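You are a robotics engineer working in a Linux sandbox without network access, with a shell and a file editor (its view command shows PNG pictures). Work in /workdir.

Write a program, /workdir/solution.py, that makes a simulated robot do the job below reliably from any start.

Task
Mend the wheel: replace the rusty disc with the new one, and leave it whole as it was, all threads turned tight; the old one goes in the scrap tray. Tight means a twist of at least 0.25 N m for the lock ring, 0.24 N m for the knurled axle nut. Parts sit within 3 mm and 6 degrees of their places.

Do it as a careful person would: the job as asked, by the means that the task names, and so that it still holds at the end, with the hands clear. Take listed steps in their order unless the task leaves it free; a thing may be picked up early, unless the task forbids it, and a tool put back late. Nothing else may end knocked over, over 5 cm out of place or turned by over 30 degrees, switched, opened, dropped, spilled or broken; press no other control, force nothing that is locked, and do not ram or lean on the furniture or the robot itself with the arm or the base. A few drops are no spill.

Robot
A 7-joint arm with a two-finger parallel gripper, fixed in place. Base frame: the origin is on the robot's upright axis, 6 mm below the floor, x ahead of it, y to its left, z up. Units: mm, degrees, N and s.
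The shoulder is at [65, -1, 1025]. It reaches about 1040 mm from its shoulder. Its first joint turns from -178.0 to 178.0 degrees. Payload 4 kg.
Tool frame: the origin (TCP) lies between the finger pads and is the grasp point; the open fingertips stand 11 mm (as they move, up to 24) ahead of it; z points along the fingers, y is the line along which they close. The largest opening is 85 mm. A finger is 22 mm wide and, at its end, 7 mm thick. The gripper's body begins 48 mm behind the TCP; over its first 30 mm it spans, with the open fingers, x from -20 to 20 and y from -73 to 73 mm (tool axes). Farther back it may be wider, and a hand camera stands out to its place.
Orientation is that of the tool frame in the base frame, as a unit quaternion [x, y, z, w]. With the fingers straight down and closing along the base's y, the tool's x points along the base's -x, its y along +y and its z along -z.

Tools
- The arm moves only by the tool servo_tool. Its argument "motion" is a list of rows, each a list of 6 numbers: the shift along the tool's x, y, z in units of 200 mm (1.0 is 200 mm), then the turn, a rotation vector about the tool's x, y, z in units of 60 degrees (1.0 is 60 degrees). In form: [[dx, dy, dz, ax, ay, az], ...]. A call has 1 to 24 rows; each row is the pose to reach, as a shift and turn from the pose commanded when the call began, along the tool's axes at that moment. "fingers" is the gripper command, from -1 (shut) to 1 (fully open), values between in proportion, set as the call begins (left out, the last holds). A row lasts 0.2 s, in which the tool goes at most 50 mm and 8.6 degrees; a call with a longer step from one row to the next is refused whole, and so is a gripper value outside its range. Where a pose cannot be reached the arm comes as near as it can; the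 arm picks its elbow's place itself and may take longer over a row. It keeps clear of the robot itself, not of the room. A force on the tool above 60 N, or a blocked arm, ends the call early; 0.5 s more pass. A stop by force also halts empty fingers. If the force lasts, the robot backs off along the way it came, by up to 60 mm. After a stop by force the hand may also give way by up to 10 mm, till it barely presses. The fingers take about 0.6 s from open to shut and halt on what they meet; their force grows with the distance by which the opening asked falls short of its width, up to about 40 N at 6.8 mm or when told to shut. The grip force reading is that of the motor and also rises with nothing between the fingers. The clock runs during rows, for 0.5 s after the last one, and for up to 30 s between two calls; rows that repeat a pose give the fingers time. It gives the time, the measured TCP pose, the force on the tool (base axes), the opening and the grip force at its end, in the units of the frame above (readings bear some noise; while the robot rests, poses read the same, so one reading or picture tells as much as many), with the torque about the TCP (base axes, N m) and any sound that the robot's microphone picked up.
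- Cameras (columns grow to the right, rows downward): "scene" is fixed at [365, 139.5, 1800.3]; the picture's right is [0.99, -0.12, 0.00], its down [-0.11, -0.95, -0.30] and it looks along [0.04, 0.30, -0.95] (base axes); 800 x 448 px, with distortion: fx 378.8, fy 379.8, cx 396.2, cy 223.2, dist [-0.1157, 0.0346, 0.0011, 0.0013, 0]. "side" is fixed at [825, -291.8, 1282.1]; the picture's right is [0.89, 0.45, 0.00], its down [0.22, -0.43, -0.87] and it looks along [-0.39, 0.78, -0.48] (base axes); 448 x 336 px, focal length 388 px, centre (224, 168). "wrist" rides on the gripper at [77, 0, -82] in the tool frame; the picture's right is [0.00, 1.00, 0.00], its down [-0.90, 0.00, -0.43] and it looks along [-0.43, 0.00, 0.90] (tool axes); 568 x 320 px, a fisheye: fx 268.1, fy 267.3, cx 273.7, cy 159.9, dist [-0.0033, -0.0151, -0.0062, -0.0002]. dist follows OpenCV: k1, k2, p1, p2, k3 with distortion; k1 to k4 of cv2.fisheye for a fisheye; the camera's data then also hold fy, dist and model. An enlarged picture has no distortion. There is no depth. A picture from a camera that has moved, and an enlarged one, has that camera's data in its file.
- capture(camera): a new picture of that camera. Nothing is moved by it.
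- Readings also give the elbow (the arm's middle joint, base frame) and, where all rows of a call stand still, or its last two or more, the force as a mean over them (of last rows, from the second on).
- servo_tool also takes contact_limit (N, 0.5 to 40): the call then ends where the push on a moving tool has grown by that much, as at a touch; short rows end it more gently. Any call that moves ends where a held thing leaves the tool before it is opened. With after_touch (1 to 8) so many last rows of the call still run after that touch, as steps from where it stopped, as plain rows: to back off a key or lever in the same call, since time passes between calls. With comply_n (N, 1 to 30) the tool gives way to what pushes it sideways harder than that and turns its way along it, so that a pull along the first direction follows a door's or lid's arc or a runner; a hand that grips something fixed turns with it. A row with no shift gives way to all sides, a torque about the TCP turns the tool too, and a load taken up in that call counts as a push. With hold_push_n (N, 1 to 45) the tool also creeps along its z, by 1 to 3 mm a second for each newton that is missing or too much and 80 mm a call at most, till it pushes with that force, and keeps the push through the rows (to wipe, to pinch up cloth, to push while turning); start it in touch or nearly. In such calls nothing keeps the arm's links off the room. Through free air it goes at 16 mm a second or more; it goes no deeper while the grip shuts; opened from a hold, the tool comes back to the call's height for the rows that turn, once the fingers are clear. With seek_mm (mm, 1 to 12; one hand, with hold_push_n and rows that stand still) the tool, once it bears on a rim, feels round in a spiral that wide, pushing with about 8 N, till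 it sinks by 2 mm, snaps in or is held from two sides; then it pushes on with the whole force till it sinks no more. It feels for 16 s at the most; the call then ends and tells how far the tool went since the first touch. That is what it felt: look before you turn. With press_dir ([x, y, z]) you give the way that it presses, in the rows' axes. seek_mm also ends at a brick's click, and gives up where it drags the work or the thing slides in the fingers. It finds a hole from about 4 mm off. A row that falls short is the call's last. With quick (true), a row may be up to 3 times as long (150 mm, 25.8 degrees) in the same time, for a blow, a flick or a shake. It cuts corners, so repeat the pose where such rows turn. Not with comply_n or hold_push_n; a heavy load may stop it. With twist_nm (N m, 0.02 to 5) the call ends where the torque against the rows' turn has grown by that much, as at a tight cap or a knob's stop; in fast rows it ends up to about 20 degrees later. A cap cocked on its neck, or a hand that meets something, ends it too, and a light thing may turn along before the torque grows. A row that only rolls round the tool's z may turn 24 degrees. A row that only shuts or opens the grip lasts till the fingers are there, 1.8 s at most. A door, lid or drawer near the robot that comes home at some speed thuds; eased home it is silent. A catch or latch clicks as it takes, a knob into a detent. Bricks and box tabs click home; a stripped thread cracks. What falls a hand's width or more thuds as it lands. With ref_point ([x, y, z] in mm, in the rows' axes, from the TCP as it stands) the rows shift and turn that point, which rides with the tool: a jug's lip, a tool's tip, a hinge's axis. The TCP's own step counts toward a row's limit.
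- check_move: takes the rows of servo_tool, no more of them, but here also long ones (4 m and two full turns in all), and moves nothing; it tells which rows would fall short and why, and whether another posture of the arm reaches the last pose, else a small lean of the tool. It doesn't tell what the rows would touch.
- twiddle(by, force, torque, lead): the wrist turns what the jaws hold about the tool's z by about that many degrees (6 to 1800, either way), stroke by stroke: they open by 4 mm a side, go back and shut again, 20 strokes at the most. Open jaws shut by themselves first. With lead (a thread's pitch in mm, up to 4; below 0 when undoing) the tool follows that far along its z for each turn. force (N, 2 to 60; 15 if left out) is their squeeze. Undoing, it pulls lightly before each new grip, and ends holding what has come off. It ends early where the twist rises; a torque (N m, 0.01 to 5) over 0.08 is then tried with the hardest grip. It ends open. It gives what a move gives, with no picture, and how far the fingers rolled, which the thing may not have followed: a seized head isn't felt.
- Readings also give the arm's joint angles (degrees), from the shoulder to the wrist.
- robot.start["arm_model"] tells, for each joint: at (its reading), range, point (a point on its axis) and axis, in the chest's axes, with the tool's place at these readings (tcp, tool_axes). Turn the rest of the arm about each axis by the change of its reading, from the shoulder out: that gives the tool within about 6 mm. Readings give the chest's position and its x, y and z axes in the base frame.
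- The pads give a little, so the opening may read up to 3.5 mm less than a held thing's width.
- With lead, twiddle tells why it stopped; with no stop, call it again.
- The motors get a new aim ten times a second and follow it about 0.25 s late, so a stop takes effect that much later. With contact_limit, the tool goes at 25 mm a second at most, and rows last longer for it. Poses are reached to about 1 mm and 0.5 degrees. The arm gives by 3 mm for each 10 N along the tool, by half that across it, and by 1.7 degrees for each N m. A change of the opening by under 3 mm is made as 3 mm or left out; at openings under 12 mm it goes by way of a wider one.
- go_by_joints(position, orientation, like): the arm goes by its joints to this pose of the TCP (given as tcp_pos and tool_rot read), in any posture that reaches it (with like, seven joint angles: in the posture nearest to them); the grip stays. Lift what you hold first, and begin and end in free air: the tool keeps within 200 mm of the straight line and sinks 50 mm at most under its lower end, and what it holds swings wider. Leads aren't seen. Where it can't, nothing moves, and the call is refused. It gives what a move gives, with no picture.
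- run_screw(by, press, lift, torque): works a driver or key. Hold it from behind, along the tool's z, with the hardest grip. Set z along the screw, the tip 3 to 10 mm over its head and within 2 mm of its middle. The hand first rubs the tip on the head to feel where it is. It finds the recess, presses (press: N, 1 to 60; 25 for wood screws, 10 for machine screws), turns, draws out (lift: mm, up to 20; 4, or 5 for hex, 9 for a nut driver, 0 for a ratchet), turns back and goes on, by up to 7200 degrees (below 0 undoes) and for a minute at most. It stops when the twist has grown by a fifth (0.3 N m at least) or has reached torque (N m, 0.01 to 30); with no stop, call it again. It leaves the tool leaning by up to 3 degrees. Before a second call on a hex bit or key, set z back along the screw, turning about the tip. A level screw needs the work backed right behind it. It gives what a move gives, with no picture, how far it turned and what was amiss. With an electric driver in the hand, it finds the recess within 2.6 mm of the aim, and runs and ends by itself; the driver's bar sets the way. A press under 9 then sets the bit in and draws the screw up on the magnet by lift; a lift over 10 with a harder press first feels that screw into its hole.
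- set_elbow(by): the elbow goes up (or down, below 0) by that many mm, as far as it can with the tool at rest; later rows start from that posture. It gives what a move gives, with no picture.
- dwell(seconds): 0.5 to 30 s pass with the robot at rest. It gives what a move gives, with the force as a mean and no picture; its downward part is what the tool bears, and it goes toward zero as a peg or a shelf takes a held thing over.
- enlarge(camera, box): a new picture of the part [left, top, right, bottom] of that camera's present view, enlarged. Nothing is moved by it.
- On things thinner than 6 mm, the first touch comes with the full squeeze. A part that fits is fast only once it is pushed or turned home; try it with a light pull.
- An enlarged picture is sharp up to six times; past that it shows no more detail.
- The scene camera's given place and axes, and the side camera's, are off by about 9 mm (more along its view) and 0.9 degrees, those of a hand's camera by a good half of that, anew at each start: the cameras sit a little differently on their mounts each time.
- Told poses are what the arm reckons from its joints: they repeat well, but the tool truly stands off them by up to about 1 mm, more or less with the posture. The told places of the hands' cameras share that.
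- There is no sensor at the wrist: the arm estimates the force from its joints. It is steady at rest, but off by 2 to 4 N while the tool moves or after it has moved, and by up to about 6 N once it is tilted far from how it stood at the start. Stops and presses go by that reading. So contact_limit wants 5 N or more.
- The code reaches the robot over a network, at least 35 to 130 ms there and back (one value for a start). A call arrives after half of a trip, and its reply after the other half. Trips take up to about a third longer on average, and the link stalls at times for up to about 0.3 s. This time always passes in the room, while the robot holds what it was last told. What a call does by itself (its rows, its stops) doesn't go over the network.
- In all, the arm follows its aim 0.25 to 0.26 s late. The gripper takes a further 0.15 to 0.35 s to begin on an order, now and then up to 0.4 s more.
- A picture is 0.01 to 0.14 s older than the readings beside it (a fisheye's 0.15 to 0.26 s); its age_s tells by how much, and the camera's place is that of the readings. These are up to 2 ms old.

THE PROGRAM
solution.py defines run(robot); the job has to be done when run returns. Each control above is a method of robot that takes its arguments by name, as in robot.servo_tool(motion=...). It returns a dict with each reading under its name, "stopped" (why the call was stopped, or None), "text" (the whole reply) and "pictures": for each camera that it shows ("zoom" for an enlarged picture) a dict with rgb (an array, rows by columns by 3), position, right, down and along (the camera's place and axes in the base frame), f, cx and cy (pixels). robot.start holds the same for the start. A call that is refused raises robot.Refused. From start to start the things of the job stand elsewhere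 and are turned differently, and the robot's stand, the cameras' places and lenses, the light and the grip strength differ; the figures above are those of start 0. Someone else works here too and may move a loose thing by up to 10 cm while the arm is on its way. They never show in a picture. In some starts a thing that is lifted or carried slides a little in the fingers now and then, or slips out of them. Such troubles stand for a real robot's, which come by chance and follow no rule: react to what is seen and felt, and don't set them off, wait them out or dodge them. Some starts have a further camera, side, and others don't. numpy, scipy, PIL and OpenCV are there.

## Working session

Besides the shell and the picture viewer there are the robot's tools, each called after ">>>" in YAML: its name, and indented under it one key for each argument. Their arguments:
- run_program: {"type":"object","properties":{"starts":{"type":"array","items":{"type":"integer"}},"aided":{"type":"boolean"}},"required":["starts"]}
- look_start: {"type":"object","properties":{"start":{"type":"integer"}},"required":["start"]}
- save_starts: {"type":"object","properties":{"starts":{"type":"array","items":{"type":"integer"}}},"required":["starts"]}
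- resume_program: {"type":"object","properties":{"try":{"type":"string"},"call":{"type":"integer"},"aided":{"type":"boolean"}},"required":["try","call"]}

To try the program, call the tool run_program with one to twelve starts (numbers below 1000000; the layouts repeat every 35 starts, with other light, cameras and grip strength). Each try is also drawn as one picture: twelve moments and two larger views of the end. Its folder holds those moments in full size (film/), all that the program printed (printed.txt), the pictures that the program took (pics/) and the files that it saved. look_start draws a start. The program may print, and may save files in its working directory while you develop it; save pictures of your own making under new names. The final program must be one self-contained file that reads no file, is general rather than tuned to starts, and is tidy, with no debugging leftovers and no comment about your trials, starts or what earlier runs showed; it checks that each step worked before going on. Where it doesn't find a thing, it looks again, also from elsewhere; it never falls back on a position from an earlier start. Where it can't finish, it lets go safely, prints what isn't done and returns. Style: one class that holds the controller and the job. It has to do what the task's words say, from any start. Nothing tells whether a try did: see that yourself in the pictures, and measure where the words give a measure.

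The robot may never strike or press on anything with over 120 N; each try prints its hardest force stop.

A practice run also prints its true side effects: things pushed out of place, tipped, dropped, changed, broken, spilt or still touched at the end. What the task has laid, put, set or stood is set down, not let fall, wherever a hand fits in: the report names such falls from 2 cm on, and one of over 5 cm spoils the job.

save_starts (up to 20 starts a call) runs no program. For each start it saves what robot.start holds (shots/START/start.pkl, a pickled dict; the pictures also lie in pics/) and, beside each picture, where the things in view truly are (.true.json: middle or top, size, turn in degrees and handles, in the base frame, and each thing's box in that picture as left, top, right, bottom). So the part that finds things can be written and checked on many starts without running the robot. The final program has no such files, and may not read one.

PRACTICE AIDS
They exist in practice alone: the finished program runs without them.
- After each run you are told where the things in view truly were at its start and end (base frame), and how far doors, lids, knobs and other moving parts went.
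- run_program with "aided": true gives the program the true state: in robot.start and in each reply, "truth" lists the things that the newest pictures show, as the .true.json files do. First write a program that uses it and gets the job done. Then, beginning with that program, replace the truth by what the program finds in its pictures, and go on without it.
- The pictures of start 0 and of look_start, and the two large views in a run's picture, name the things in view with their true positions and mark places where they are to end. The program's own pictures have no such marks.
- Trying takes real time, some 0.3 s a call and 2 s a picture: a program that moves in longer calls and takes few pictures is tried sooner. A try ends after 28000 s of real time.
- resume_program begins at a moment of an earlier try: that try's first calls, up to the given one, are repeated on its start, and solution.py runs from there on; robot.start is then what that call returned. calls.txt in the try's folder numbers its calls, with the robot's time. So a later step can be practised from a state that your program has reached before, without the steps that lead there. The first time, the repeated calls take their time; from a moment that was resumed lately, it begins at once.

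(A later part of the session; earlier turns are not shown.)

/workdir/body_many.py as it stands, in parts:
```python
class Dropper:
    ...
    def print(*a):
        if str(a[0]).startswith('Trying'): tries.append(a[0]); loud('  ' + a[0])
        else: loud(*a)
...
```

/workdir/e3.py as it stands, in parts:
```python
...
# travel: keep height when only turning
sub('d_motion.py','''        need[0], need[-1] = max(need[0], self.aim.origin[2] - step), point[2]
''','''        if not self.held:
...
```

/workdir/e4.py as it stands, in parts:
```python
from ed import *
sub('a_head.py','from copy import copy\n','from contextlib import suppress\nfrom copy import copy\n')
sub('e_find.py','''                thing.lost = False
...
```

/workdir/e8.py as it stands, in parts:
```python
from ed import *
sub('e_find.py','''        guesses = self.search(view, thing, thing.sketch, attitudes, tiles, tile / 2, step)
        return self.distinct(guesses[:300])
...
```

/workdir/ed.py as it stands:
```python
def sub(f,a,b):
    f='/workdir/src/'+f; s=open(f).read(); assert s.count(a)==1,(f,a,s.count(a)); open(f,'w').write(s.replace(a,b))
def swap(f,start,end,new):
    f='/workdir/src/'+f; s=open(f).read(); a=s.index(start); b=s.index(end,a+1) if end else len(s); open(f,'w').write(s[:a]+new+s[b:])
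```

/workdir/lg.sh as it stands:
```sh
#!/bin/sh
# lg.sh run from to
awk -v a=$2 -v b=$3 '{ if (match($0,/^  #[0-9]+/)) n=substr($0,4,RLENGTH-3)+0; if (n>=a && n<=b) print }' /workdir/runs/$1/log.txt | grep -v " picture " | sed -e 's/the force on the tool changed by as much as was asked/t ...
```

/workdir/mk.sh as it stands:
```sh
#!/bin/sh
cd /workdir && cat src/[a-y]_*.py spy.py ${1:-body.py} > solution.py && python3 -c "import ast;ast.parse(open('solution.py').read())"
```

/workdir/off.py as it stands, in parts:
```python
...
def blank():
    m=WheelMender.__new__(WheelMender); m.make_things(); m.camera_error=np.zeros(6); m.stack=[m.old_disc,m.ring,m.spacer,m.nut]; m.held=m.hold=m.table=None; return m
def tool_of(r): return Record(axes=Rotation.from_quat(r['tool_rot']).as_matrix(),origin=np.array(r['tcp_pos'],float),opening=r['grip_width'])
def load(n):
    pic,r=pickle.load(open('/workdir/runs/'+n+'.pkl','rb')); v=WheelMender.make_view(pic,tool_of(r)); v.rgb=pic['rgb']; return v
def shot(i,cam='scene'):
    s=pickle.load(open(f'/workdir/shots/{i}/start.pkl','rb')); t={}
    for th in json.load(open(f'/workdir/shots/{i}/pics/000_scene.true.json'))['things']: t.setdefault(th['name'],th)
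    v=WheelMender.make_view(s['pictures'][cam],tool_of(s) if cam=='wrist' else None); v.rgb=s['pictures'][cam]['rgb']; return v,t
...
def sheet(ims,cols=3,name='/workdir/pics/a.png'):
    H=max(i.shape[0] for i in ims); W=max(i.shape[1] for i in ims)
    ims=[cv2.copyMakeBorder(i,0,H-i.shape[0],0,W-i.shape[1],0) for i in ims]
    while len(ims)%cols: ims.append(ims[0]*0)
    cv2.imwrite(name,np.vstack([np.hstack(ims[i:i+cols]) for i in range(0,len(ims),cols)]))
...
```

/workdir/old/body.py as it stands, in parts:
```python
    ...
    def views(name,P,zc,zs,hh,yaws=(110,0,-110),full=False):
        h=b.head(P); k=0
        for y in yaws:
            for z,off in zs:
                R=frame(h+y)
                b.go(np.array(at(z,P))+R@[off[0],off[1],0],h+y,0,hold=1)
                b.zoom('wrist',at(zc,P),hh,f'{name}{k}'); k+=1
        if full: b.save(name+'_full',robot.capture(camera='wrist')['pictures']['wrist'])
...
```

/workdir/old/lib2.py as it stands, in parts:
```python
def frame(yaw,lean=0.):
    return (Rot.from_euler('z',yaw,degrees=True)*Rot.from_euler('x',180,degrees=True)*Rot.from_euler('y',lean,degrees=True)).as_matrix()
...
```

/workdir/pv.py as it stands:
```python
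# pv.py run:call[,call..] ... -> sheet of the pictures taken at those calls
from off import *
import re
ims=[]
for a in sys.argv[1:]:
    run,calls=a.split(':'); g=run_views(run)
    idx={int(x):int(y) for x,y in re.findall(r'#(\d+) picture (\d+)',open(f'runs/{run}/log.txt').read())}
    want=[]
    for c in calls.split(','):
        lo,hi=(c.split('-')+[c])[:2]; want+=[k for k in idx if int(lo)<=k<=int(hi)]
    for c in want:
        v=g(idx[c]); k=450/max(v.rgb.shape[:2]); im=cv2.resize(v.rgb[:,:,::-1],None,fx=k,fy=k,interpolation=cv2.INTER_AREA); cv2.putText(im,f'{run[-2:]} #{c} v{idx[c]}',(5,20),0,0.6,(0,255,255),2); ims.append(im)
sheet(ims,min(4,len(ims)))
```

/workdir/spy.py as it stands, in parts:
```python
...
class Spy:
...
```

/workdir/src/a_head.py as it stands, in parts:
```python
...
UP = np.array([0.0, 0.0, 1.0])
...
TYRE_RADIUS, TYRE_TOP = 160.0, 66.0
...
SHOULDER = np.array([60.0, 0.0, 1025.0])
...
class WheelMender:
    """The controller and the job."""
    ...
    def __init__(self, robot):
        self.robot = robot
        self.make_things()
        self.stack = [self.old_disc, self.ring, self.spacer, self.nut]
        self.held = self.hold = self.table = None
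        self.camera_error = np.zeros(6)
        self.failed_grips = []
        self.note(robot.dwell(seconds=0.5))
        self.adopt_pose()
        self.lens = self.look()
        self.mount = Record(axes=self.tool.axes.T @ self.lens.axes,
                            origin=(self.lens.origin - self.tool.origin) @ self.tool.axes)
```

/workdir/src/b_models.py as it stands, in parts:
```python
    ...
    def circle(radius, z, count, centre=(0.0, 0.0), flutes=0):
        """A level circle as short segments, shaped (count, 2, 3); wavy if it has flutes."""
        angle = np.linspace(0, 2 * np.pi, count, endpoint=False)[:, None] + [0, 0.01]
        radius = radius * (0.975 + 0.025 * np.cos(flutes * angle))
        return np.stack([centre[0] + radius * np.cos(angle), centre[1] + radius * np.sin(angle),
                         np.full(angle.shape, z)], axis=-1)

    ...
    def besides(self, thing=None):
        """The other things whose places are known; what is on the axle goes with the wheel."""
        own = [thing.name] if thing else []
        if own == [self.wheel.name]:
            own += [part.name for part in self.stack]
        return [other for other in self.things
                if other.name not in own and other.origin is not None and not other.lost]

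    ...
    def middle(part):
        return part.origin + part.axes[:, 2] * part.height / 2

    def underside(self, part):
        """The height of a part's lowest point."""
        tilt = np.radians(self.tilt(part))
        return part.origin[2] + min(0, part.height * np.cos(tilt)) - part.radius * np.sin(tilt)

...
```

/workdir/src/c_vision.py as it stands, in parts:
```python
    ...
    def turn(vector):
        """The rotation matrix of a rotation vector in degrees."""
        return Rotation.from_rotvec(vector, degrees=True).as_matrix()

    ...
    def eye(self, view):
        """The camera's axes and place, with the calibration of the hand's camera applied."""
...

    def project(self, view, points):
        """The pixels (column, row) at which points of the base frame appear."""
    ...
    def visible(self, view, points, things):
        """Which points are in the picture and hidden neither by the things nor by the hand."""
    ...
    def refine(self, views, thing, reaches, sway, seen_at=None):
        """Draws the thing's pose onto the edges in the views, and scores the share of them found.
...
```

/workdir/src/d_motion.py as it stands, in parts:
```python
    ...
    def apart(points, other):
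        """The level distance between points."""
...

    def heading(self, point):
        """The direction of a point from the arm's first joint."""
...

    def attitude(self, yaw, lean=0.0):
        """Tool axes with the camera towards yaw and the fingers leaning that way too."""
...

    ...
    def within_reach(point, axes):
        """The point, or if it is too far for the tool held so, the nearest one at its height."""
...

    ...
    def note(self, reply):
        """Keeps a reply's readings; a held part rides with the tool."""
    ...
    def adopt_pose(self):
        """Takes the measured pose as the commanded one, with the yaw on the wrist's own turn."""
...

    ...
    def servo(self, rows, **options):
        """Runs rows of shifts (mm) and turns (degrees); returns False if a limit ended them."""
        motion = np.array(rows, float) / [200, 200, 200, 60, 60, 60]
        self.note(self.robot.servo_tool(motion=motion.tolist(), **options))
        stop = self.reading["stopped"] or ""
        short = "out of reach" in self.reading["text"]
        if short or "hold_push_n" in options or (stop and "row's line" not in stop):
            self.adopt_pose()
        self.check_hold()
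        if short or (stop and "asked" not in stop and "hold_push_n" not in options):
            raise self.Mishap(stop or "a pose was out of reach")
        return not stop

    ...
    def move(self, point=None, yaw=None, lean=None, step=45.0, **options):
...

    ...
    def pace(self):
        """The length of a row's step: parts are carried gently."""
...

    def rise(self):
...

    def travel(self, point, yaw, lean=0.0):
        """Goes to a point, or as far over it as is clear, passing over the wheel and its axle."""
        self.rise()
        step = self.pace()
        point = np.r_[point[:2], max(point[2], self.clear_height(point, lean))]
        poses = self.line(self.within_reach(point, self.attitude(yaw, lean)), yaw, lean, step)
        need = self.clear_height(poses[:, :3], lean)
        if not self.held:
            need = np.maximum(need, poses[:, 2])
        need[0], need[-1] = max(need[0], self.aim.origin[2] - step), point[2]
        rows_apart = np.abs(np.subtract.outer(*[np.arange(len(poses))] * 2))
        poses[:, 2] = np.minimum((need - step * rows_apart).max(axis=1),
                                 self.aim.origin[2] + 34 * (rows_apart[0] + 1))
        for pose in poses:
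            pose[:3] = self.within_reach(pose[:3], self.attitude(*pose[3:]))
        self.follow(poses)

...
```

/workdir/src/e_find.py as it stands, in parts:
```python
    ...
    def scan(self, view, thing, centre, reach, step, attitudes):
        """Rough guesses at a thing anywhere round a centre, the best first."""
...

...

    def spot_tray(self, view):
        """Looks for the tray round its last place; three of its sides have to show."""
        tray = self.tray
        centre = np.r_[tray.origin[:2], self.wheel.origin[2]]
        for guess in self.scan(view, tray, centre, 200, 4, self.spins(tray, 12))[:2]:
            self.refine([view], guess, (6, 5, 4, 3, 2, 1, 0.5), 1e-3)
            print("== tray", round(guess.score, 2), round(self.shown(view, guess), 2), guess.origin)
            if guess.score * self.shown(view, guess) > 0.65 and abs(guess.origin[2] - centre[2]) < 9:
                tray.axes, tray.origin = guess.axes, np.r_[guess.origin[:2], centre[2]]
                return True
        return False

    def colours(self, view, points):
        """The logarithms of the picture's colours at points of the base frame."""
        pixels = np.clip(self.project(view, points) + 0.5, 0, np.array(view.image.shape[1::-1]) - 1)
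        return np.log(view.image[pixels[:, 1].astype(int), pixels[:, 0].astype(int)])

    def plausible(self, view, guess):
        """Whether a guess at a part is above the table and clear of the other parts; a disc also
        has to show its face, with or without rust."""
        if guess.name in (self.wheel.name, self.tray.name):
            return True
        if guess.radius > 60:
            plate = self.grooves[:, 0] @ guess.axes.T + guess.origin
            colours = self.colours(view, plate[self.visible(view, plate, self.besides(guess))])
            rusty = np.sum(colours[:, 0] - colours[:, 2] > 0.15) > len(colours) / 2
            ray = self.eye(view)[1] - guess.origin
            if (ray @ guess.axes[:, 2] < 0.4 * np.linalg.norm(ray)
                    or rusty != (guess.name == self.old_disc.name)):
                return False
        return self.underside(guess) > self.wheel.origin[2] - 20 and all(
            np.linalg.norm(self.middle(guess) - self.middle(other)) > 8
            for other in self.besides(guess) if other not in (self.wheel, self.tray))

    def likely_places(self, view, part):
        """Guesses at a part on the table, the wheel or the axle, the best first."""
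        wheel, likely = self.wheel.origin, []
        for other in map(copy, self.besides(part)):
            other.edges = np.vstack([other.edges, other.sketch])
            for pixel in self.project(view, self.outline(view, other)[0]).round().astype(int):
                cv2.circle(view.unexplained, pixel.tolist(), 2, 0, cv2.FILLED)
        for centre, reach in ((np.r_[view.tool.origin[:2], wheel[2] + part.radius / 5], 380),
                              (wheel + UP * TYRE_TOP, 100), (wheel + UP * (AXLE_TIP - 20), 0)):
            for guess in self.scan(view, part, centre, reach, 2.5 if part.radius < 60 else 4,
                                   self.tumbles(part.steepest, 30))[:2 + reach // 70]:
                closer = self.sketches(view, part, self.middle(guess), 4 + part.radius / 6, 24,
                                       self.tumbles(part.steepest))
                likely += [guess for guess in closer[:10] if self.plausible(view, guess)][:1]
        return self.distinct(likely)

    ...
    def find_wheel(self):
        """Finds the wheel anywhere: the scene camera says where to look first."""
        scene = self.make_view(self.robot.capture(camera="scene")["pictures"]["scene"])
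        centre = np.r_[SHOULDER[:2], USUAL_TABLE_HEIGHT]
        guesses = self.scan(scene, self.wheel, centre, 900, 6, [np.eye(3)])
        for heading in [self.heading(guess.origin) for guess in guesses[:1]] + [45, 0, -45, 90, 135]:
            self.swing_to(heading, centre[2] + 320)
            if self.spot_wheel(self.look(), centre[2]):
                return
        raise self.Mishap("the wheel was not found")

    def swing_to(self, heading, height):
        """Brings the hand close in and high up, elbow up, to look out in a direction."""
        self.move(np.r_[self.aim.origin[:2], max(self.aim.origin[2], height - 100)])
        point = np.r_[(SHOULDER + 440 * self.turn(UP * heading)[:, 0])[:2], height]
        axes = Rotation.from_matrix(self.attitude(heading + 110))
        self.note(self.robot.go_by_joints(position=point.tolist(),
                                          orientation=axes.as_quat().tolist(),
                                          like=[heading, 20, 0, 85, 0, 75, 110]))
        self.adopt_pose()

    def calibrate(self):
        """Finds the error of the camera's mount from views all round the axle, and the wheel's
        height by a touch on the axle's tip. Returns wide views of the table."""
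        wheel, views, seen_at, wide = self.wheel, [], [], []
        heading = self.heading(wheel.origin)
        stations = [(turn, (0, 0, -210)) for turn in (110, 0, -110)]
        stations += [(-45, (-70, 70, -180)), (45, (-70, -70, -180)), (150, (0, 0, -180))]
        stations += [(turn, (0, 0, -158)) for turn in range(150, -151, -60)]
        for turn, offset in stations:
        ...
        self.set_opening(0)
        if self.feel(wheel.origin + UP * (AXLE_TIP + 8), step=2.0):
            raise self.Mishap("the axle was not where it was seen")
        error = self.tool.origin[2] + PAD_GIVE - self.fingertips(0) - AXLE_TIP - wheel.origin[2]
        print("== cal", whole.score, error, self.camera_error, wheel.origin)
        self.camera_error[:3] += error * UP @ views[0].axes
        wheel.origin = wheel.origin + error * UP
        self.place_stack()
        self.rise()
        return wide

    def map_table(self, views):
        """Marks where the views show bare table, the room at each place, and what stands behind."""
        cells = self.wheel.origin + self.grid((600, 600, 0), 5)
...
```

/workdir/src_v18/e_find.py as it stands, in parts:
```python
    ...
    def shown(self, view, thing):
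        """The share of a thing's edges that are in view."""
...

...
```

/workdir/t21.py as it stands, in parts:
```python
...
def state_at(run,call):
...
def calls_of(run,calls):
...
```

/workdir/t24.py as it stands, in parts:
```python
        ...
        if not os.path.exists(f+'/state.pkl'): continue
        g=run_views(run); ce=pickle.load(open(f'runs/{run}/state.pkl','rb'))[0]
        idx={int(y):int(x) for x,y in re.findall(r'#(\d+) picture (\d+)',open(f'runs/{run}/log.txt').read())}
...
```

```bash
cd /workdir && ./lg.sh 021_start24 50 96 | cut -c1-100 | head -40; ./lg.sh 021_start23 296 316 | cut -c1-260;  ./lg.sh 021_start25 652 664 | grep -v likely | cut -c1-260; grep -m1 "out of reach" runs/021_start23/log.txt; python3 pv.py 021_start24:60-70
```

```text
 #50 58s [467.0, 406.1, 936.6] y-44.0 [-0. -0.1] F [0.5, -0.7, 0.0] Tz -0.05 g 0.0 36.6 {'fingers': 
 #51 62s [466.3, 406.3, 915.2] y-44.0 [-0.1 -0.1] F [-0.2, 0.3, -1.1] Tz 0.0 g 0.0 37.5 {'contact': 
 | stopped in row 16: touch
== cal 0.9369256474519633 0.08565213450674491 [-3.81 4.39 2.88 -0.41 -0.48 0.26] [466.65 406.26 748.
 #52 63s [467.3, 406.3, 929.1] y-44.0 [-0.1 0. ] F [-0.7, 0.4, -0.1] Tz -0.1 g 0.0 36.9 
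 #53 64s [466.9, 405.8, 972.9] y-44.0 [ 0. -0.] F [0.3, 0.6, -0.6] Tz -0.03 g 0.0 36.7 
 #54 66s [466.8, 406.3, 973.4] y-44.0 [ 0. -0.] F [1.2, 0.8, -0.2] Tz -0.02 g 85.3 0.1 {'fingers': 1
 #55 69s [238.1, 598.3, 972.5] y-46.4 [ 0.4 -0.3] F [1.3, -0.3, 0.1] Tz -0.2 g 85.3 0.1 
== likely [(0.82, array([235., 597., 752.])), (0.26, array([566., 694., 768.])), (0.25, array([194.,
== fit new disc 0.84 [235.3 597.54 752.39] 0.6 210
 #59 85s [238.8, 597.8, 972.9] y-46.8 [-0.3 -0. ] F [2.1, -1.2, -0.2] Tz -0.1 g 85.3 0.0 
 #60 88s [507.6, 449.8, 971.9] y-74.9 [-0.3 0.1] F [0.2, 0.3, -0.5] Tz -0.09 g 85.3 0.0 
== tray 0.4 1.0 [839.95 583.25 749.45]
== tray 0.0 0.14 [494.65 458.26 748.28]
 #63 94s [507.2, 450.2, 972.6] y45.3 [-0.1 -0. ] F [0.0, -0.5, 0.9] Tz 0.03 g 85.3 0.0 
== tray 0.47 0.39 [520.92 443.68 745.03]
== tray 0.54 0.33 [699.71 451.47 748.01]
 #66 99s [508.1, 449.5, 972.7] y165.2 [-0.1 0.4] F [-0.1, 0.0, -1.8] Tz 0.03 g 85.3 0.0 
== tray 0.83 0.5 [708.16 656.98 749.85]
== tray 0.0 0.13 [514.65 438.26 748.28]
 #69 102s [466.7, 406.3, 973.5] y165.1 [0. 0.] F [0.2, -0.2, -0.2] Tz 0.03 g 85.3 0.1 
== tray 0.85 0.46 [708.71 661.46 750.82]
== tray 0.34 0.42 [666.74 439.92 754.03]
 #72 108s [465.7, 406.6, 973.1] y44.7 [-0.1 -0. ] F [0.5, -1.0, 0.6] Tz 0.21 g 85.3 0.0 
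== tray 0.25 0.31 [634.16 409.24 748.78]
== tray 0.23 0.17 [479.57 510.08 737.27]
 #75 113s [466.2, 406.5, 973.1] y-75.0 [ 0.4 -0. ] F [1.0, 0.2, -1.2] Tz -0.05 g 85.3 0.0 
== tray 0.35 1.0 [819.3 571.75 746.47]
== tray 0.63 0.42 [710.54 662.01 748.01]
 #78 118s [159.8, 566.2, 973.1] y-40.1 [ 0.1 -0. ] F [1.5, -0.7, 0.0] Tz 0.07 g 85.3 0.0 
== tray 0.53 0.25 [554.45 882.05 747.86]
== tray 0.0 0.13 [549.38 660.21 749.09]
 #81 123s [160.3, 566.4, 972.6] y80.1 [ 0.2 -0. ] F [0.0, -0.3, 0.0] Tz -0.17 g 85.3 0.1 
== tray 0.4 0.38 [495.45 655.38 748.7 ]
== tray 0.0 0.12 [502.65 454.26 748.28]
 #84 128s [159.7, 566.1, 973.4] y200.3 [0.1 0. ] F [1.8, 0.0, -0.4] Tz 0.09 g 85.3 0.1 
== tray 0.24 0.32 [530.65 657.19 748.53]
== tray 0.31 0.35 [465.87 803.59 744.99]
 #87 135s [548.3, 177.2, 973.6] y141.7 [-0.1 0. ] F [0.3, 1.0, -2.0] Tz 0.06 g 85.3 0.2 
 #88 137s [626.1, 100.0, 972.8] y129.9 [-0. -0.1] F [0.4, -0.2, 0.1] Tz 0.08 g 85.3 0.0 
 #296 543s [601.1, 259.6, 801.5] y56.7 [13.4 20.1] F [-0.9, -0.6, 2.3] Tz -0.09 g 44.4 0.1 
 #297 545s [600.9, 259.7, 776.0] y56.7 [13.4 20.2] F [0.6, -0.1, 0.7] Tz -0.04 g 44.4 0.0 {'contact': 8.0}
 #298 547s [600.8, 259.9, 776.2] y56.7 [13.4 20.2] F [0.4, -0.1, 0.9] Tz -0.03 g 31.9 37.8 {'fingers': -1.0}
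 truth knurled axle nut [606.0, 268.0, 776.0] 147.0 90
 #299 549s [600.7, 259.8, 791.3] y56.7 [13.4 20.1] F [-0.1, 0.5, -0.7] Tz -0.15 g 31.9 38.1 {'contact': 14}
 truth knurled axle nut [607.0, 267.0, 838.0] 147.0 90
 #300 550s [600.9, 259.2, 853.6] y56.7 [13.4 20.1] F [-1.0, -0.8, -0.7] Tz -0.05 g 31.9 37.4 
== pose 143.4 [595.31 256.61 758.23] 56 60
 truth knurled axle nut [605.0, 270.0, 859.0] 136.0 55
 #301 552s [595.9, 256.3, 866.6] y56.4 [27.4 41.2] F [0.7, -1.1, 0.0] Tz 0.03 g 31.9 37.6 
 truth knurled axle nut [605.0, 270.0, 772.0] 136.0 55
 #302 556s [595.6, 256.5, 779.8] y56.4 [27.5 41.3] F [0.1, -2.2, 2.2] Tz 0.03 g 31.9 37.7 {'contact': 8.0}
 truth knurled axle nut [605.0, 270.0, 761.0] 136.0 55
 #303 560s [595.4, 256.7, 768.5] y56.5 [27.4 41.4] F [0.6, -1.9, 1.6] Tz 0.23 g 31.9 38.0 {'contact': 8.0}
 | stopped in row 12: touch
== gap axle nut 0.5
 #304 560s [595.4, 256.7, 768.5] y56.5 [27.4 41.4] F [0.6, -1.8, 2.0] Tz 0.22 g 31.9 37.5 
 truth knurled axle nut [600.0, 255.0, 751.0] 147.0 0
 #305 561s [595.4, 256.7, 768.4] y56.6 [27.4 41.4] F [0.9, -1.8, 1.4] Tz 0.24 g 46.1 0.0 {'fingers': 0.08}
 #306 562s [594.2, 256.5, 813.6] y56.5 [27.5 41.3] F [0.5, -3.0, -0.8] Tz 0.01 g 46.1 0.0 
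== fit axle nut 0.76 [599.72 255.48 751.31] 11.6 210
 #309 566s [594.6, 256.6, 813.6] y56.5 [27.4 41.4] F [0.5, -3.1, -1.0] Tz 0.04 g 84.7 0.1 {'fingers': 1.0}
== pose 15.4 [597.38 251.9 770.73] 57 15
 #310 567s [595.1, 256.1, 861.4] y56.5 [27.4 41.3] F [1.0, -0.8, -0.6] Tz 0.13 g 84.7 0.1 
 #311 569s [597.7, 251.8, 861.7] y56.5 [ 7.9 12.1] F [-2.3, -0.4, 1.2] Tz -0.1 g 84.7 0.1 
== fit axle nut 0.84 [599.1 254.65 751.39] 0.1 0
== fit axle nut 0.84 [599.11 254.66 751.42] 0.0 0
== pose 1.4 [599.11 254.66 770.69] -35 0
 #314 574s [598.1, 254.9, 850.8] y-12.5 [ 3.2 -0.9] F [-1.0, -0.7, 1.7] Tz -0.13 g 84.7 0.1 
 | out of reach, approached as far as the arm can: row 10 (row 10: joint 7 at its end (1 is at the shoulder); short by 1.0 mm and 7.0 degrees)
 Trying again: a pose was out of reach.
== pose 1.4 [599.11 254.66 770.69] -35 0
 #315 575s [598.2, 254.9, 851.0] y-12.5 [ 3.3 -0.8] F [-1.3, -0.8, 1.5] Tz -0.03 g 84.7 0.0 
 | out of reach, approached as far as the arm can: row 1 (row 1: joint 7 at its end (1 is at the shoulder); short by 1.0 mm and 7.0 degrees)
 Trying again: a pose was out of reach.
== pose 1.4 [599.11 254.66 770.69] -35 0
 #316 576s [598.2, 254.9, 850.9] y-12.5 [ 3.3 -0.8] F [-1.1, -0.9, 1.5] Tz -0.03 g 84.7 0.0 
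 | out of reach, approached as far as the arm can: row 1 (row 1: joint 7 at its end (1 is at the shoulder); short by 1.0 mm and 7.0 degrees)
 Trying again: a pose was out of reach.
== pose 1.4 [599.11 254.66 770.69] -35 0
 #652 1164s [507.4, 493.4, 922.1] y48.3 [0.5 0.5] F [-1.2, 1.8, 0.7] Tz -0.1 g 0.0 32.4 {'fingers': -1.0}
 DROP r50 z97 t51
 Trying again: the rusty disc slipped out of the fingers.
 #653 1165s [507.4, 493.4, 922.1] y48.3 [0.5 0.5] F [-1.1, 1.8, 0.7] Tz -0.1 g 14.0 0.2 {'fingers': -0.67}
 #654 1166s [507.0, 492.6, 962.9] y48.4 [0.1 0.4] F [-0.4, 0.8, -1.1] Tz -0.15 g 14.0 0.1 
 #655 1167s [507.3, 492.6, 963.3] y48.3 [0. 0.3] F [-1.6, -0.4, -2.0] Tz -0.06 g 85.0 0.1 {'fingers': 1.0}
 #656 1168s [508.0, 493.2, 963.3] y47.8 [0. 0.3] F [-2.0, 0.0, -0.6] Tz -0.09 g 85.0 0.1 
== fit rusty disc 0.81 [470.41 517.2 834.8 ] 50.6 210
== pose 16.4 [482.41 507.35 847.84] 141 45
 #660 1183s [499.8, 496.7, 952.1] y77.9 [ 3.2 14.5] F [-1.7, 0.0, -1.2] Tz -0.04 g 85.0 0.0 
 | out of reach, approached as far as the arm can: row 5 (row 5: joint 7 at its end (1 is at the shoulder); short by 3.0 mm and 6.0 degrees)
 Trying again: a pose was out of reach.
== pose 16.4 [482.41 507.35 847.84] 141 45
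 #661 1184s [499.8, 496.9, 952.1] y77.9 [ 3.1 14.5] F [-1.7, 0.3, -1.3] Tz -0.06 g 85.0 0.1 
 | out of reach, approached as far as the arm can: row 1 (row 1: joint 7 at its end (1 is at the shoulder); short by 3.0 mm and 8.0 degrees)
 Trying again: a pose was out of reach.
== pose 16.4 [482.41 507.35 847.84] 141 45
 #662 1184s [499.8, 496.9, 952.1] y77.9 [ 3.1 14.5] F [-1.7, 0.4, -1.4] Tz -0.06 g 85.0 0.0 
 | out of reach, approached as far as the arm can: row 1 (row 1: joint 7 at its end (1 is at the shoulder); short by 3.0 mm and 8.0 degrees)
 Trying again: a pose was out of reach.
== pose 16.4 [482.41 507.35 847.84] 141 45
 #663 1185s [499.8, 496.8, 952.0] y77.9 [ 3.1 14.5] F [-1.8, 0.4, -1.4] Tz -0.06 g 85.0 0.0 
 | out of reach, approached as far as the arm can: row 1 (row 1: joint 7 at its end (1 is at the shoulder); short by 3.0 mm and 8.0 degrees)
 Trying again: a pose was out of reach.
== pose 16.4 [482.41 507.35 847.84] 141 45
 #664 1186s [499.8, 496.8, 952.1] y77.9 [ 3.1 14.5] F [-1.8, 0.4, -1.3] Tz -0.07 g 85.0 0.1 
 | out of reach, approached as far as the arm can: row 1 (row 1: joint 7 at its end (1 is at the shoulder); short by 3.0 mm and 8.0 degrees)
 Trying again: a pose was out of reach.
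== pose 16.4 [482.41 507.35 847.84] 141 45
      | out of reach, approached as far as the arm can: row 10 (row 10: joint 7 at its end (1 is at the shoulder); short by 1.0 mm and 7.0 degrees)
```

View /workdir/pics/a.png

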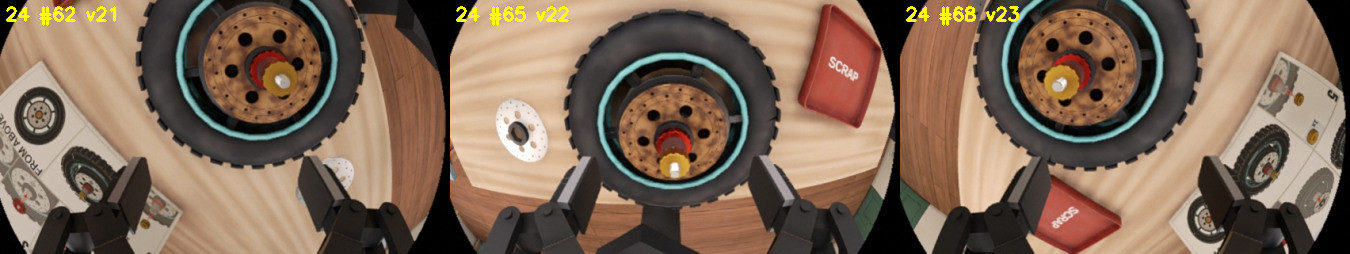

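```bash
cd /workdir && python3 - <<'E'
from t21 import *
for run in ('021_start23','021_start25','021_start28'):
    idx={int(y):int(x) for x,y in re.findall(r'#(\d+) picture (\d+)',open(f'runs/{run}/log.txt').read())}
    last=None
    for k,(cam,p,r,tr) in enumerate(pickle.load(open(f'runs/{run}/views.pkl','rb'))):
        j=np.array(r['joint angles']); t=tool_of(r); odd=(abs(j[4])>60, j[5]<0, abs(j[2])>25)
        if odd!=last: print(run,idx[k],j.round(),'lean',round(np.degrees(np.arctan2(t.axes[2,0],-t.axes[2,2]))),'turn',round((np.degrees(np.arctan2(t.axes[1,1],t.axes[0,1])-np.arctan2(t.origin[1],t.origin[0]-60))+270)%360-180))
        last=odd
s=pickle.load(open('shots/0/start.pkl','rb')); print([j['range'] for j in s['arm_model']['joints']])
m=blank(); A=[]
for i in range(40):
    v,t=shot(i); T=t['scrap tray']; c=np.array(T.get('centre',T.get('top')),float); W=np.array(t['rear scooter wheel']['centre'])
    P=m.circle(60,0,24)[:,0]+np.r_[c[:2],W[2]-68]; col=np.median(m.colours(v,P),axis=0)
    P=m.circle(200,0,48)[:,0]+W-UP*71; tb=np.median(m.colours(v,P),axis=0)
    A.append([col[0]-col[1],col[0]-col[2],tb[0]-tb[1],tb[0]-tb[2],m.apart(c,W),m.apart(c,SHOULDER)-m.apart(W,SHOULDER)])
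print(np.percentile(A,[0,10,50,90,100],axis=0))
E
```

```text
021_start23 3 [-43.  27. -71.  88.  25.  83. 151.] lean 0 turn 177
021_start23 8 [ 41.  18.  -3.  82.   1.  80. 109.] lean 0 turn 110
021_start23 20 [  52.   57.   30.   34.  -25.   92. -101.] lean 0 turn -110
021_start23 24 [ 55.  41.  19.  72. -13.  70. -36.] lean 0 turn -45
021_start23 30 [ 38.  58. -25.  39.  21.  86. 142.] lean 0 turn 150
021_start23 33 [ 37.  59. -25.  41.  21.  83. 141.] lean 0 turn 150
021_start23 48 [  54.   58.   29.   42.  -24.   84. -140.] lean 0 turn -150
021_start23 57 [  74.   59.   18.   24.  -15.   98. -116.] lean 0 turn -120
021_start23 63 [  22.   63.   25.   16.  -23.  102. -116.] lean 0 turn -120
021_start23 131 [ 19.  54. -15.  68.  14.  61. -68.] lean 0 turn -60
021_start23 136 [ 37.  59. -30.  36.  26.  88.  -9.] lean 0 turn 0
021_start23 155 [ 50.  50. -24.  79.  22.  56. -61.] lean 0 turn -45
021_start23 174 [  65.   69.   70.   48.  -62.   89. -141.] lean 0 turn -165
021_start23 194 [  62.   66.   56.   47.  -49.   85. -145.] lean 0 turn -165
021_start23 285 [ 14.  54.  14. 118.  57. -64. -16.] lean 60 turn 31
021_start23 290 [ 40.  42.  36.  95. 118. -46. -94.] lean 25 turn 31
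021_start23 308 [ 17.  54.  17. 118.  57. -65. -18.] lean 60 turn 31
021_start23 313 [  47.   47.   47.   86.  127.  -58. -107.] lean 15 turn 32
021_start25 3 [ 77.  19.   0.  85.  -0.  76. 104.] lean 0 turn 103
021_start25 20 [ 66.  56.  36.  40. -29.  89. -99.] lean 0 turn -110
021_start25 24 [ 69.  42.  24.  74. -17.  68. -33.] lean 0 turn -45
021_start25 45 [ 65.  57.  26.  46. -22.  80. -81.] lean 0 turn -90
021_start25 57 [  86.   63.   24.   16.  -22.  102. -116.] lean 0 turn -120
021_start25 63 [  36.   63.   32.   18.  -29.  102. -115.] lean 0 turn -120
021_start25 150 [  59.   56.   10.   40.   -8.   84. -161.] lean 0 turn -165
021_start25 164 [  77.   69.   68.   50.  -60.   88. -140.] lean 0 turn -165
021_start25 184 [  75.   67.   62.   50.  -55.   85. -142.] lean 0 turn -165
021_start25 294 [ 25.  42. -32. 106.  65.  16. -47.] lean 30 turn 9
021_start25 306 [ 34.  47. -36.  59.  26.  82. -15.] lean 0 turn 0
021_start25 310 [  46.   42.   -3.   68.   -0.   66. -150.] lean -5 turn -151
021_start25 328 [  5.  52. -31.  87.  -6.  53. -72.] lean -30 turn -89
021_start25 360 [  46.   50.  -17.   47.   13.   85. -126.] lean 0 turn -120
021_start25 383 [-36.  76. -61. 116. 171.  -1. -82.] lean 58 turn 46
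021_start25 388 [ 57.  55. -48.  56.  38.  82. -80.] lean 0 turn -60
021_start25 431 [  92.   57.  -15.  108.  102.   67. -159.] lean 60 turn -46
021_start25 436 [  7.  49. -66.  84.  46.  76.   9.] lean 0 turn 45
021_start25 527 [-17.  60. -61. 115.  64.  18.   8.] lean 36 turn 46
021_start25 532 [ 58.  52. -35.  70.  30.  67. -65.] lean 0 turn -45
021_start25 560 [  65.   59.  -21.   50.   19.   73. -129.] lean 0 turn -120
021_start25 579 [ 49.  69. -66.  71.  62.  76.  98.] lean 0 turn 135
021_start25 584 [ 60.  69. -55.  42.  50.  84.  41.] lean 0 turn 60
021_start25 634 [ 96.  56.   5. 106. -60. -46.  16.] lean 60 turn -31
021_start25 639 [  44.   61.  -43.   39. -143.  -89.  166.] lean 0 turn 0
021_start28 3 [96. 10. -2. 91.  0. 79. 82.] lean 0 turn 82
021_start28 20 [ 66.  49.  46.  56. -33.  86. -91.] lean 0 turn -110
021_start28 27 [54. 32. 10. 84. -6. 64. 51.] lean 0 turn 45
021_start28 42 [ 60.  48.  27.  62. -20.  74. -17.] lean 0 turn -30
021_start28 137 [ 65.  48.  -6.  77.   6.  55. -79.] lean 0 turn -75
021_start28 181 [  75.   64.   69.   67.  -58.   83. -132.] lean 0 turn -165
021_start28 221 [ 57.  47. -22.  75.  18.  61. -88.] lean 0 turn -75
021_start28 241 [ 40.  53. -66.  62.  47.  89.  92.] lean 0 turn 120
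021_start28 246 [ 56.  47. -21.  75.  18.  61. -87.] lean 0 turn -75
021_start28 249 [ 66.  61. -39.  59.  55.  94.  38.] lean -30 turn 75
021_start28 268 [ 109.   58.   16.   96.   65.   52. -145.] lean 60 turn -62
021_start28 273 [ 60.  43. -17.  67.  12.  72. -68.] lean 0 turn -60
021_start28 292 [ 107.   54.   15.  111.   93.   45. -163.] lean 60 turn -46
021_start28 297 [ 30.  31.   0.  86.   5.  61. -80.] lean 5 turn -75
021_start28 322 [ 30.  44. -28.  67.  20.  73.   2.] lean 0 turn 15
021_start28 345 [ 64.  46. -23.  79.  19.  59. -44.] lean 0 turn -30
021_start28 366 [ 45.  41. -28.  64.  18.  79. -12.] lean 0 turn 0
021_start28 373 [  58.   38.   -0.   65.    0.   76. -120.] lean 0 turn -120
021_start28 381 [ 35.  48. -55.  64.  38.  85.  96.] lean 0 turn 120
021_start28 404 [108.  53.   4. 114. -83. -54.  14.] lean 60 turn -46
021_start28 409 [ 61.  42. -14.  68.  10.  72.  68.] lean 0 turn 75
021_start28 435 [ 32.  52. -25.  56.  -5.  81. 105.] lean 25 turn 99
021_start28 440 [ 32.  57. -25.  62.  -4.  71. 107.] lean 25 turn 99
021_start28 468 [ 108.   58.   31.   82.   24.   52. -113.] lean 45 turn -76
021_start28 473 [ 44.  37.  22.  91. -10.  54. -68.] lean 5 turn -75
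021_start28 485 [  46.   32.   32.   81.  -17.   72. -106.] lean 0 turn -120
021_start28 489 [ 21.  37.   7.  92.  -5.  51. -10.] lean 0 turn -15
021_start28 535 [-36.  65. -52. 107. -17.  25. 109.] lean 52 turn 62
021_start28 540 [ 76.  43.  -1.  80.   1.  57. -16.] lean 0 turn -15
021_start28 583 [109.  52.   3. 115. -83. -56.  14.] lean 60 turn -46
021_start28 588 [  54.   71.  -52.   39. -153. -103.  130.] lean -30 turn -39
021_start28 606 [108.  53.   3. 114. -82. -55.  14.] lean 60 turn -46
021_start28 611 [ 62.  42. -13.  67.  10.  72.  69.] lean 0 turn 75
021_start28 662 [ 104.   58.    8.   96.   71.   58. -148.] lean 60 turn -61
021_start28 667 [ 30.  32.  -1.  85.   6.  62. -81.] lean 5 turn -75
021_start28 688 [ 28.  40. -28.  66.  18.  77. -12.] lean 0 turn 0
021_start28 715 [ 38.  48. -23.  58.  17.  77. -10.] lean 0 turn 0
021_start28 810 [ 31.  47.  16. 104.  34. -16. -40.] lean 43 turn 0
021_start28 816 [ 17.  58. -18.  28.  15.  96.  -4.] lean 0 turn 0
021_start28 844 [  5.  72. -66.  44.  10.  90.  93.] lean 50 turn 94
021_start28 863 [ 17.  68. -16.  32.  15.  83.  -5.] lean -3 turn 0Traceback (most recent call last):
  File "<stdin>", line 9, in <module>
KeyError: 'joints'
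```

```bash
cd /workdir && python3 - <<'E'
from t21 import *
s=pickle.load(open('shots/0/start.pkl','rb')); print(re.findall(r"'range': (\[[^\]]*\]+)",str(s['arm_model'])), str(s['arm_model'])[:500])
m=blank(); A=[]
for i in range(40):
    v,t=shot(i); T=t['scrap tray']; c=np.array(T.get('centre',T.get('top')),float); W=np.array(t['rear scooter wheel']['centre'])
    P=m.circle(60,0,24)[:,0]+np.r_[c[:2],W[2]-68]; col=np.median(m.colours(v,P),axis=0)
    P=m.circle(200,0,48)[:,0]+W-UP*71; tb=np.median(m.colours(v,P),axis=0)
    A.append([col[0]-col[1],col[0]-col[2],tb[0]-tb[1],tb[0]-tb[2],m.apart(c,W),m.apart(c,SHOULDER)-m.apart(W,SHOULDER)])
print(np.percentile(A,[0,10,50,90,100],axis=0))
E
cat > body_t.py <<'E'

def run(robot):
    spy = Spy(robot); m = WheelMender(spy)
    print(m.reading['joint angles'], m.reading['time'])
    h = m.heading(m.aim.origin)
    try:
        m.swing_to(h, 1060)
        print(m.reading['joint angles'], m.reading['time'], m.reading['text'].split('\n')[0])
    except Exception as e: print('refused', e)
E
./mk.sh body_t.py
```

```text
['[[-175.0, 175.0]'] {'at': [83.52, 7.43, -1.61, 89.11, 0.26, 83.38, 94.92], 'range': [[-175.0, 175.0], [-126.0, 126.0], [-175.0, 175.0], [2.0, 145.0], [-175.0, 175.0], [-117.0, 117.0], [-175.0, 175.0]], 'point': [[60.0, 0.0, -128.4], [65.3, -0.6, 0.0], [74.7, 25.7, 208.6], [71.5, 53.3, 417.3], [82.7, 260.1, 393.6], [91.4, 365.0, 381.5], [91.4, 365.3, 214.0]], 'axis': [[0.0, 0.0, 1.0], [-0.9936, 0.1128, 0.0], [-0.0146, -0.1285, -0.9916], [-0.9964, 0.0851, 0.0036], [-0.0842, -0.9899, 0.1138], [-0.9964, 0.0846, -0.000
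[[  0.02   0.03   0.     0.13 279.46 -47.61]
 [  0.24   0.29   0.02   0.14 299.09 -29.97]
 [  0.29   0.36   0.07   0.21 349.22  74.38]
 [  0.33   0.42   0.12   0.27 378.   128.65]
 [  0.35   0.45   0.17   0.29 428.78 198.56]]
```

>>> resume_program:
  try: "021_start23"
  call: 313

```text
start 23: the program ran to its end; ended at 590 s after 5 calls; force stops 0; side effects: none; picture: runs/022_start23/film.png
truly, at the start (base frame, mm): rear scooter wheel middle [530.0, 470.0, 816.0], turned -51.0 degrees; new disc middle [285.0, 634.0, 751.0], turned 84.0 degrees; axle spacer middle [530.0, 470.0, 850.0], turned -51.0 degrees; lock ring middle [530.0, 470.0, 830.0], turned -51.0 degrees; knurled axle nut middle [530.0, 470.0, 870.0], turned 19.0 degrees; rusty disc middle [530.0, 470.0, 818.0], turned -51.0 degrees; scrap tray top [787.0, 233.0, 749.0], turned -18.0 degrees
truly, at the end (base frame, mm): rear scooter wheel middle [530.0, 470.0, 816.0], turned -51.0 degrees; new disc middle [285.0, 634.0, 751.0], turned 84.0 degrees; axle spacer middle [315.0, 501.0, 757.0], turned -78.0 degrees; lock ring middle [519.0, 255.0, 751.0], turned -94.0 degrees; knurled axle nut middle [600.0, 255.0, 751.0], turned 147.0 degrees; rusty disc middle [530.0, 470.0, 818.0], turned -51.0 degrees; scrap tray top [787.0, 233.0, 749.0], turned -18.0 degrees
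[46.6, 47.1, 46.9, 86.3, 127.1, -57.7, -107.2] 572.9 #3
[22.4, 18.2, -3.4, 82.0, 1.0, 79.8, 109.2] 589.8 time: 589.8 #5
```

```bash
cd /workdir && python3 - <<'E'
from t21 import *
m=blank(); ims=[]
for i in range(40):
    v,t=shot(i); T=t['scrap tray']; c=np.array(T.get('centre',T.get('top')),float); W=np.array(t['rear scooter wheel']['centre'])
    p=m.project(v,c); im=cv2.resize(cv2.getRectSubPix(v.rgb[:,:,::-1].copy(),(110,110),tuple(map(float,p))),(110,110)); cv2.putText(im,str(i),(2,12),0,0.4,(0,255,255),1); ims.append(im)
sheet(ims,10)
E
```

```text
(no output)
```

View /workdir/pics/a.png

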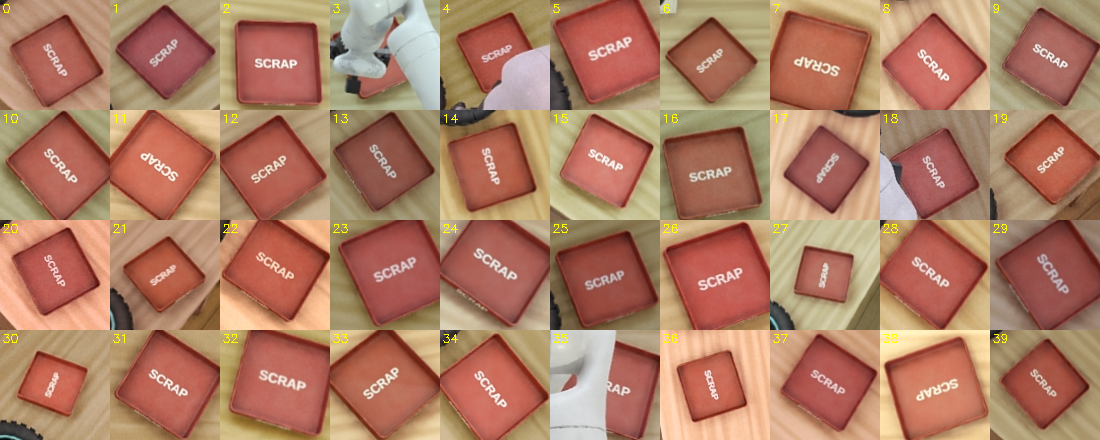

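```bash
cd /workdir && python3 - <<'E'
from ed import *
swap('e_find.py','    def spot_tray','    def likely_places','''    def spot_tray(self, view):
        """Looks for the tray all over a view; three of its sides have to show."""
        tray, floor = self.tray, self.wheel.origin[2]
        centre = np.r_[view.tool.origin[:2], floor]
        for guess in self.scan(view, tray, centre, 400, 4, self.spins(tray, 12))[:2]:
            self.refine([view], guess, (6, 5, 4, 3, 2, 1, 0.5), 1e-3)
            print("== tray", round(guess.score, 2), round(self.shown(view, guess), 2), guess.origin)
            if guess.score * self.shown(view, guess) > 0.65 and abs(guess.origin[2] - floor) < 9:
                tray.axes, tray.origin = guess.axes, np.r_[guess.origin[:2], floor]
                return True
        return False

    def colours(self, view, points):
        """The logarithms of the picture's colours at points of the base frame."""
        pixels = np.clip(self.project(view, points) + 0.5, 0, np.array(view.image.shape[1::-1]) - 1)
        return np.log(view.image[pixels[:, 1].astype(int), pixels[:, 0].astype(int)])

    def reddish(self, view, thing, lines):
        """Whether a thing is mostly red or rusty along some lines on it."""
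        points = lines[:, 0] @ thing.axes.T + thing.origin
        colours = self.colours(view, points[self.visible(view, points, self.besides(thing))])
        return np.sum(colours[:, 0] - colours[:, 2] > 0.15) > len(colours) / 2

    def plausible(self, view, guess):
        """Whether a guess can be right: the tray is red, a part is above the table and clear of
        the other parts, and a disc shows its face, with or without rust."""
        if guess.name == self.wheel.name:
            return True
        if guess.name == self.tray.name:
            return self.reddish(view, guess, self.circle(80, 4, 36))
        if guess.radius > 60:
            ray = self.eye(view)[1] - guess.origin
            rusty = guess.name == self.old_disc.name
            if (ray @ guess.axes[:, 2] < 0.4 * np.linalg.norm(ray)
                    or self.reddish(view, guess, self.grooves) != rusty):
                return False
        return self.underside(guess) > self.wheel.origin[2] - 20 and all(
            np.linalg.norm(self.middle(guess) - self.middle(other)) > 8
            for other in self.besides(guess) if other not in (self.wheel, self.tray))

''')
sub('d_motion.py','''        short = "out of reach" in self.reading["text"]
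''','''        short = "out of reach" in self.reading["text"]
        self.cramped |= short
''')
sub('d_motion.py','''        self.rise()
        step = self.pace()
''','''        self.rise()
        if self.cramped or (self.reading["joint angles"][5] < 0 and not self.held):
            self.swing_to(self.heading(self.aim.origin), self.wheel.origin[2])
        step = self.pace()
''')
swap('e_find.py','    def swing_to','    def calibrate','')
sub('e_find.py','self.swing_to(heading, centre[2] + 320)','self.swing_to(heading, centre[2])')
sub('d_motion.py','    def travel(','''    def swing_to(self, heading, floor):
        """Takes the arm's usual posture, close in and high over a table, towards a direction."""
        aim = self.aim
        self.move(self.within_reach(np.r_[aim.origin[:2], max(aim.origin[2], floor + 220)], aim.axes))
        point = np.r_[(SHOULDER + 440 * self.turn(UP * heading)[:, 0])[:2], floor + 320]
        axes = Rotation.from_matrix(self.attitude(heading + 110))
        self.note(self.robot.go_by_joints(position=point.tolist(),
                                          orientation=axes.as_quat().tolist(),
                                          like=[heading, 20, 0, 85, 0, 75, 110]))
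        self.adopt_pose()
        self.cramped = False

    def travel(''')
sub('a_head.py','''        self.failed_grips = []
''','''        self.failed_grips = []
        self.cramped = False
''')
E
cat > t25.py <<'E'
# first guesses of the survey, and the colour margins
from t22 import *
from multiprocessing import Pool
cv2.setNumThreads(1)
def one(run):
    log=open(f'runs/{run}/log.txt').read()
    if '== cal' not in log or not os.path.exists(f'runs/{run}/state.pkl'): return
    W=[int(a) for a in re.findall(r'#(\d+) picture \d+ wrist',log.split('== cal')[0])][-3:]
    try:
        m,_,_=state_at(run,calls_of(run,'0-90')[-1]); views=[state_at(run,c)[1] for c in W]
    except Exception as e: return
    if m.tray.origin is None or m.new_disc.origin is None: return
    out=run; tr=m.tray.origin,m.new_disc.origin
    for th,lines in ((m.new_disc,m.grooves),(m.old_disc,m.grooves),(m.tray,m.circle(80,4,36))):
        cs=[]
        for v in views:
            P=lines[:,0]@th.axes.T+th.origin; P=P[m.visible(v,P,m.besides(th))]
            if len(P)>10: c=m.colours(v,P); cs.append(np.median(c[:,0]-c[:,2]))
        out+=' %s %.2f'%(th.name[:3],(max if th is m.new_disc else min)(cs,default=np.nan))
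    m.tray.origin=m.new_disc.origin=None; m.tray.axes=np.eye(3)
    for thing,spins,true in ((m.new_disc,1,tr[1]),(m.tray,9,tr[0])):
        G=[g for v in views for g in m.scan(v,thing,m.wheel.origin,480,4,m.spins(thing,spins)) if m.apart(g.origin,m.wheel.origin)>TYRE_RADIUS]
        out+=' | %.2f/%.2f'%(max([g.score for g in G if m.apart(g.origin,true)<25],default=0),max([g.score for g in G if m.apart(g.origin,true)>25],default=0)); thing.origin=true
    return out.replace('0.','.')
import os
runs={}
for f in sorted(glob.glob('runs/01[4-9]*')+glob.glob('runs/02[013-9]*')): runs[f.split('start')[1]]=f.split('/')[1]
with Pool(2) as p: print('\n'.join(r for r in p.map(one,runs.values()) if r))
E
export OMP_NUM_THREADS=1; timeout 570 python3 t25.py
```

```text
multiprocessing.pool.RemoteTraceback: 
"""
Traceback (most recent call last):
  File "/workdir/t25.py", line 6, in one
    log=open(f'runs/{run}/log.txt').read()
        ~~~~^^^^^^^^^^^^^^^^^^^^^^^
FileNotFoundError: [Errno 2] No such file or directory: 'runs/015_start30/log.txt'
"""

The above exception was the direct cause of the following exception:

Traceback (most recent call last):
  File "/workdir/t25.py", line 28, in <module>
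    with Pool(2) as p: print('\n'.join(r for r in p.map(one,runs.values()) if r))
                                                  ~~~~~^^^^^^^^^^^^^^^^^^^
FileNotFoundError: [Errno 2] No such file or directory: 'runs/015_start30/log.txt'
```

```bash
cd /workdir && sed -i "s/01\[4-9\]/01[6-9]/" t25.py; export OMP_NUM_THREADS=1; timeout 570 python3 t25.py 2>&1 | tail -30
```

```text
multiprocessing.pool.RemoteTraceback: 
"""
Traceback (most recent call last):
  File "/workdir/t25.py", line 6, in one
    log=open(f'runs/{run}/log.txt').read()
        ~~~~^^^^^^^^^^^^^^^^^^^^^^^
FileNotFoundError: [Errno 2] No such file or directory: 'runs/016_start18/log.txt'
"""

The above exception was the direct cause of the following exception:

Traceback (most recent call last):
  File "/workdir/t25.py", line 28, in <module>
    with Pool(2) as p: print('\n'.join(r for r in p.map(one,runs.values()) if r))
                                                  ~~~~~^^^^^^^^^^^^^^^^^^^
FileNotFoundError: [Errno 2] No such file or directory: 'runs/016_start18/log.txt'
```

```bash
cd /workdir && sed -i "s/01\[6-9\]/01[7-9]/" t25.py; export OMP_NUM_THREADS=1; timeout 570 python3 t25.py 2>&1 | tail -22; df -h /workdir | tail -1
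```

```text
019_start10 new .03 rus .32 scr .41 | .73/.40 | .69/.60
019_start11 new .04 rus .37 scr .47 | .73/.45 | .78/.49
019_start12 new .02 rus .33 scr .38 | .71/.50 | .00/.84
018_start13 new .06 rus .33 scr .42 | .72/.48 | .70/.55
018_start3 new .02 rus .33 scr .45 | .72/.45 | .78/.47
019_start4 new .08 rus .38 scr .47 | .77/.46 | .00/.81
018_start8 new .01 rus .30 scr .38 | .77/.56 | .80/.54
019_start0 new .00 rus .28 scr .32 | .59/.49 | .62/.50
020_start14 new -.00 rus .29 scr .36 | .76/.38 | .98/.48
020_start15 new .02 rus .26 scr .38 | .67/.42 | .68/.41
020_start16 new .05 rus .36 scr .48 | .77/.45 | .67/.53
020_start17 new .03 rus .32 scr .40 | .68/.40 | .69/.48
020_start19 new .01 rus .31 scr .45 | .74/.28 | .74/.52
020_start20 new .06 rus .37 scr .47 | .68/.24 | .31/.82
020_start21 new .07 rus .40 scr .45 | .70/.24 | .00/.74
020_start22 new .09 rus .42 scr .42 | .58/.22 | .94/.51
021_start23 new .01 rus .33 scr .38 | .79/.37 | .74/.43
021_start24 new .04 rus .36 scr .45 | .76/.39 | .51/.45
021_start25 new .01 rus .31 scr .41 | .73/.47 | .95/.48
021_start28 new .03 rus .33 scr .36 | .77/.49 | .93/.54
/dev/vda        252G  3.1G   79G   4% /
```

```bash
cd /workdir && sed -i 's/colours\[:, 2\] > 0.15/colours[:, 2] > 0.17/' src/e_find.py && ./lg.sh 020_start16 0 50 | grep "==" | cut -c1-100; grep "== cal" runs/020_start16/log.txt;  python3 pv.py 020_start16:24,27
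```

```text
== fit wheel 0.74 [662.84 196.43 819.73] 0.0 9
== fit wheel 0.75 [662.25 197.22 817.88] 0.0 9
== fit wheel 0.76 [651.64 186.06 817.23] 0.0 9
== fit wheel 0.79 [644.78 199.98 817.75] 0.0 9
== fit wheel 0.82 [645.61 189.99 815.7 ] 0.0 9
== fit wheel 0.37 [661.64 186.72 811.8 ] 0.0 9
== fit wheel 0.73 [663.22 196.38 819.48] 0.0 9
== fit wheel 0.75 [662.28 197.2 817.94] 0.0 9
== fit wheel 0.76 [651.62 186.27 817.64] 0.0 9
== fit wheel 0.78 [644.88 199.71 817.78] 0.0 9
== fit wheel 0.8 [646.04 190.06 815.93] 0.0 9
== cal 0.925965210012728 -2.3373090643610794 [-7.91 -0.26 -1.28  0.87 -0.13  0.12] [653.15 195.43 745.82]
```

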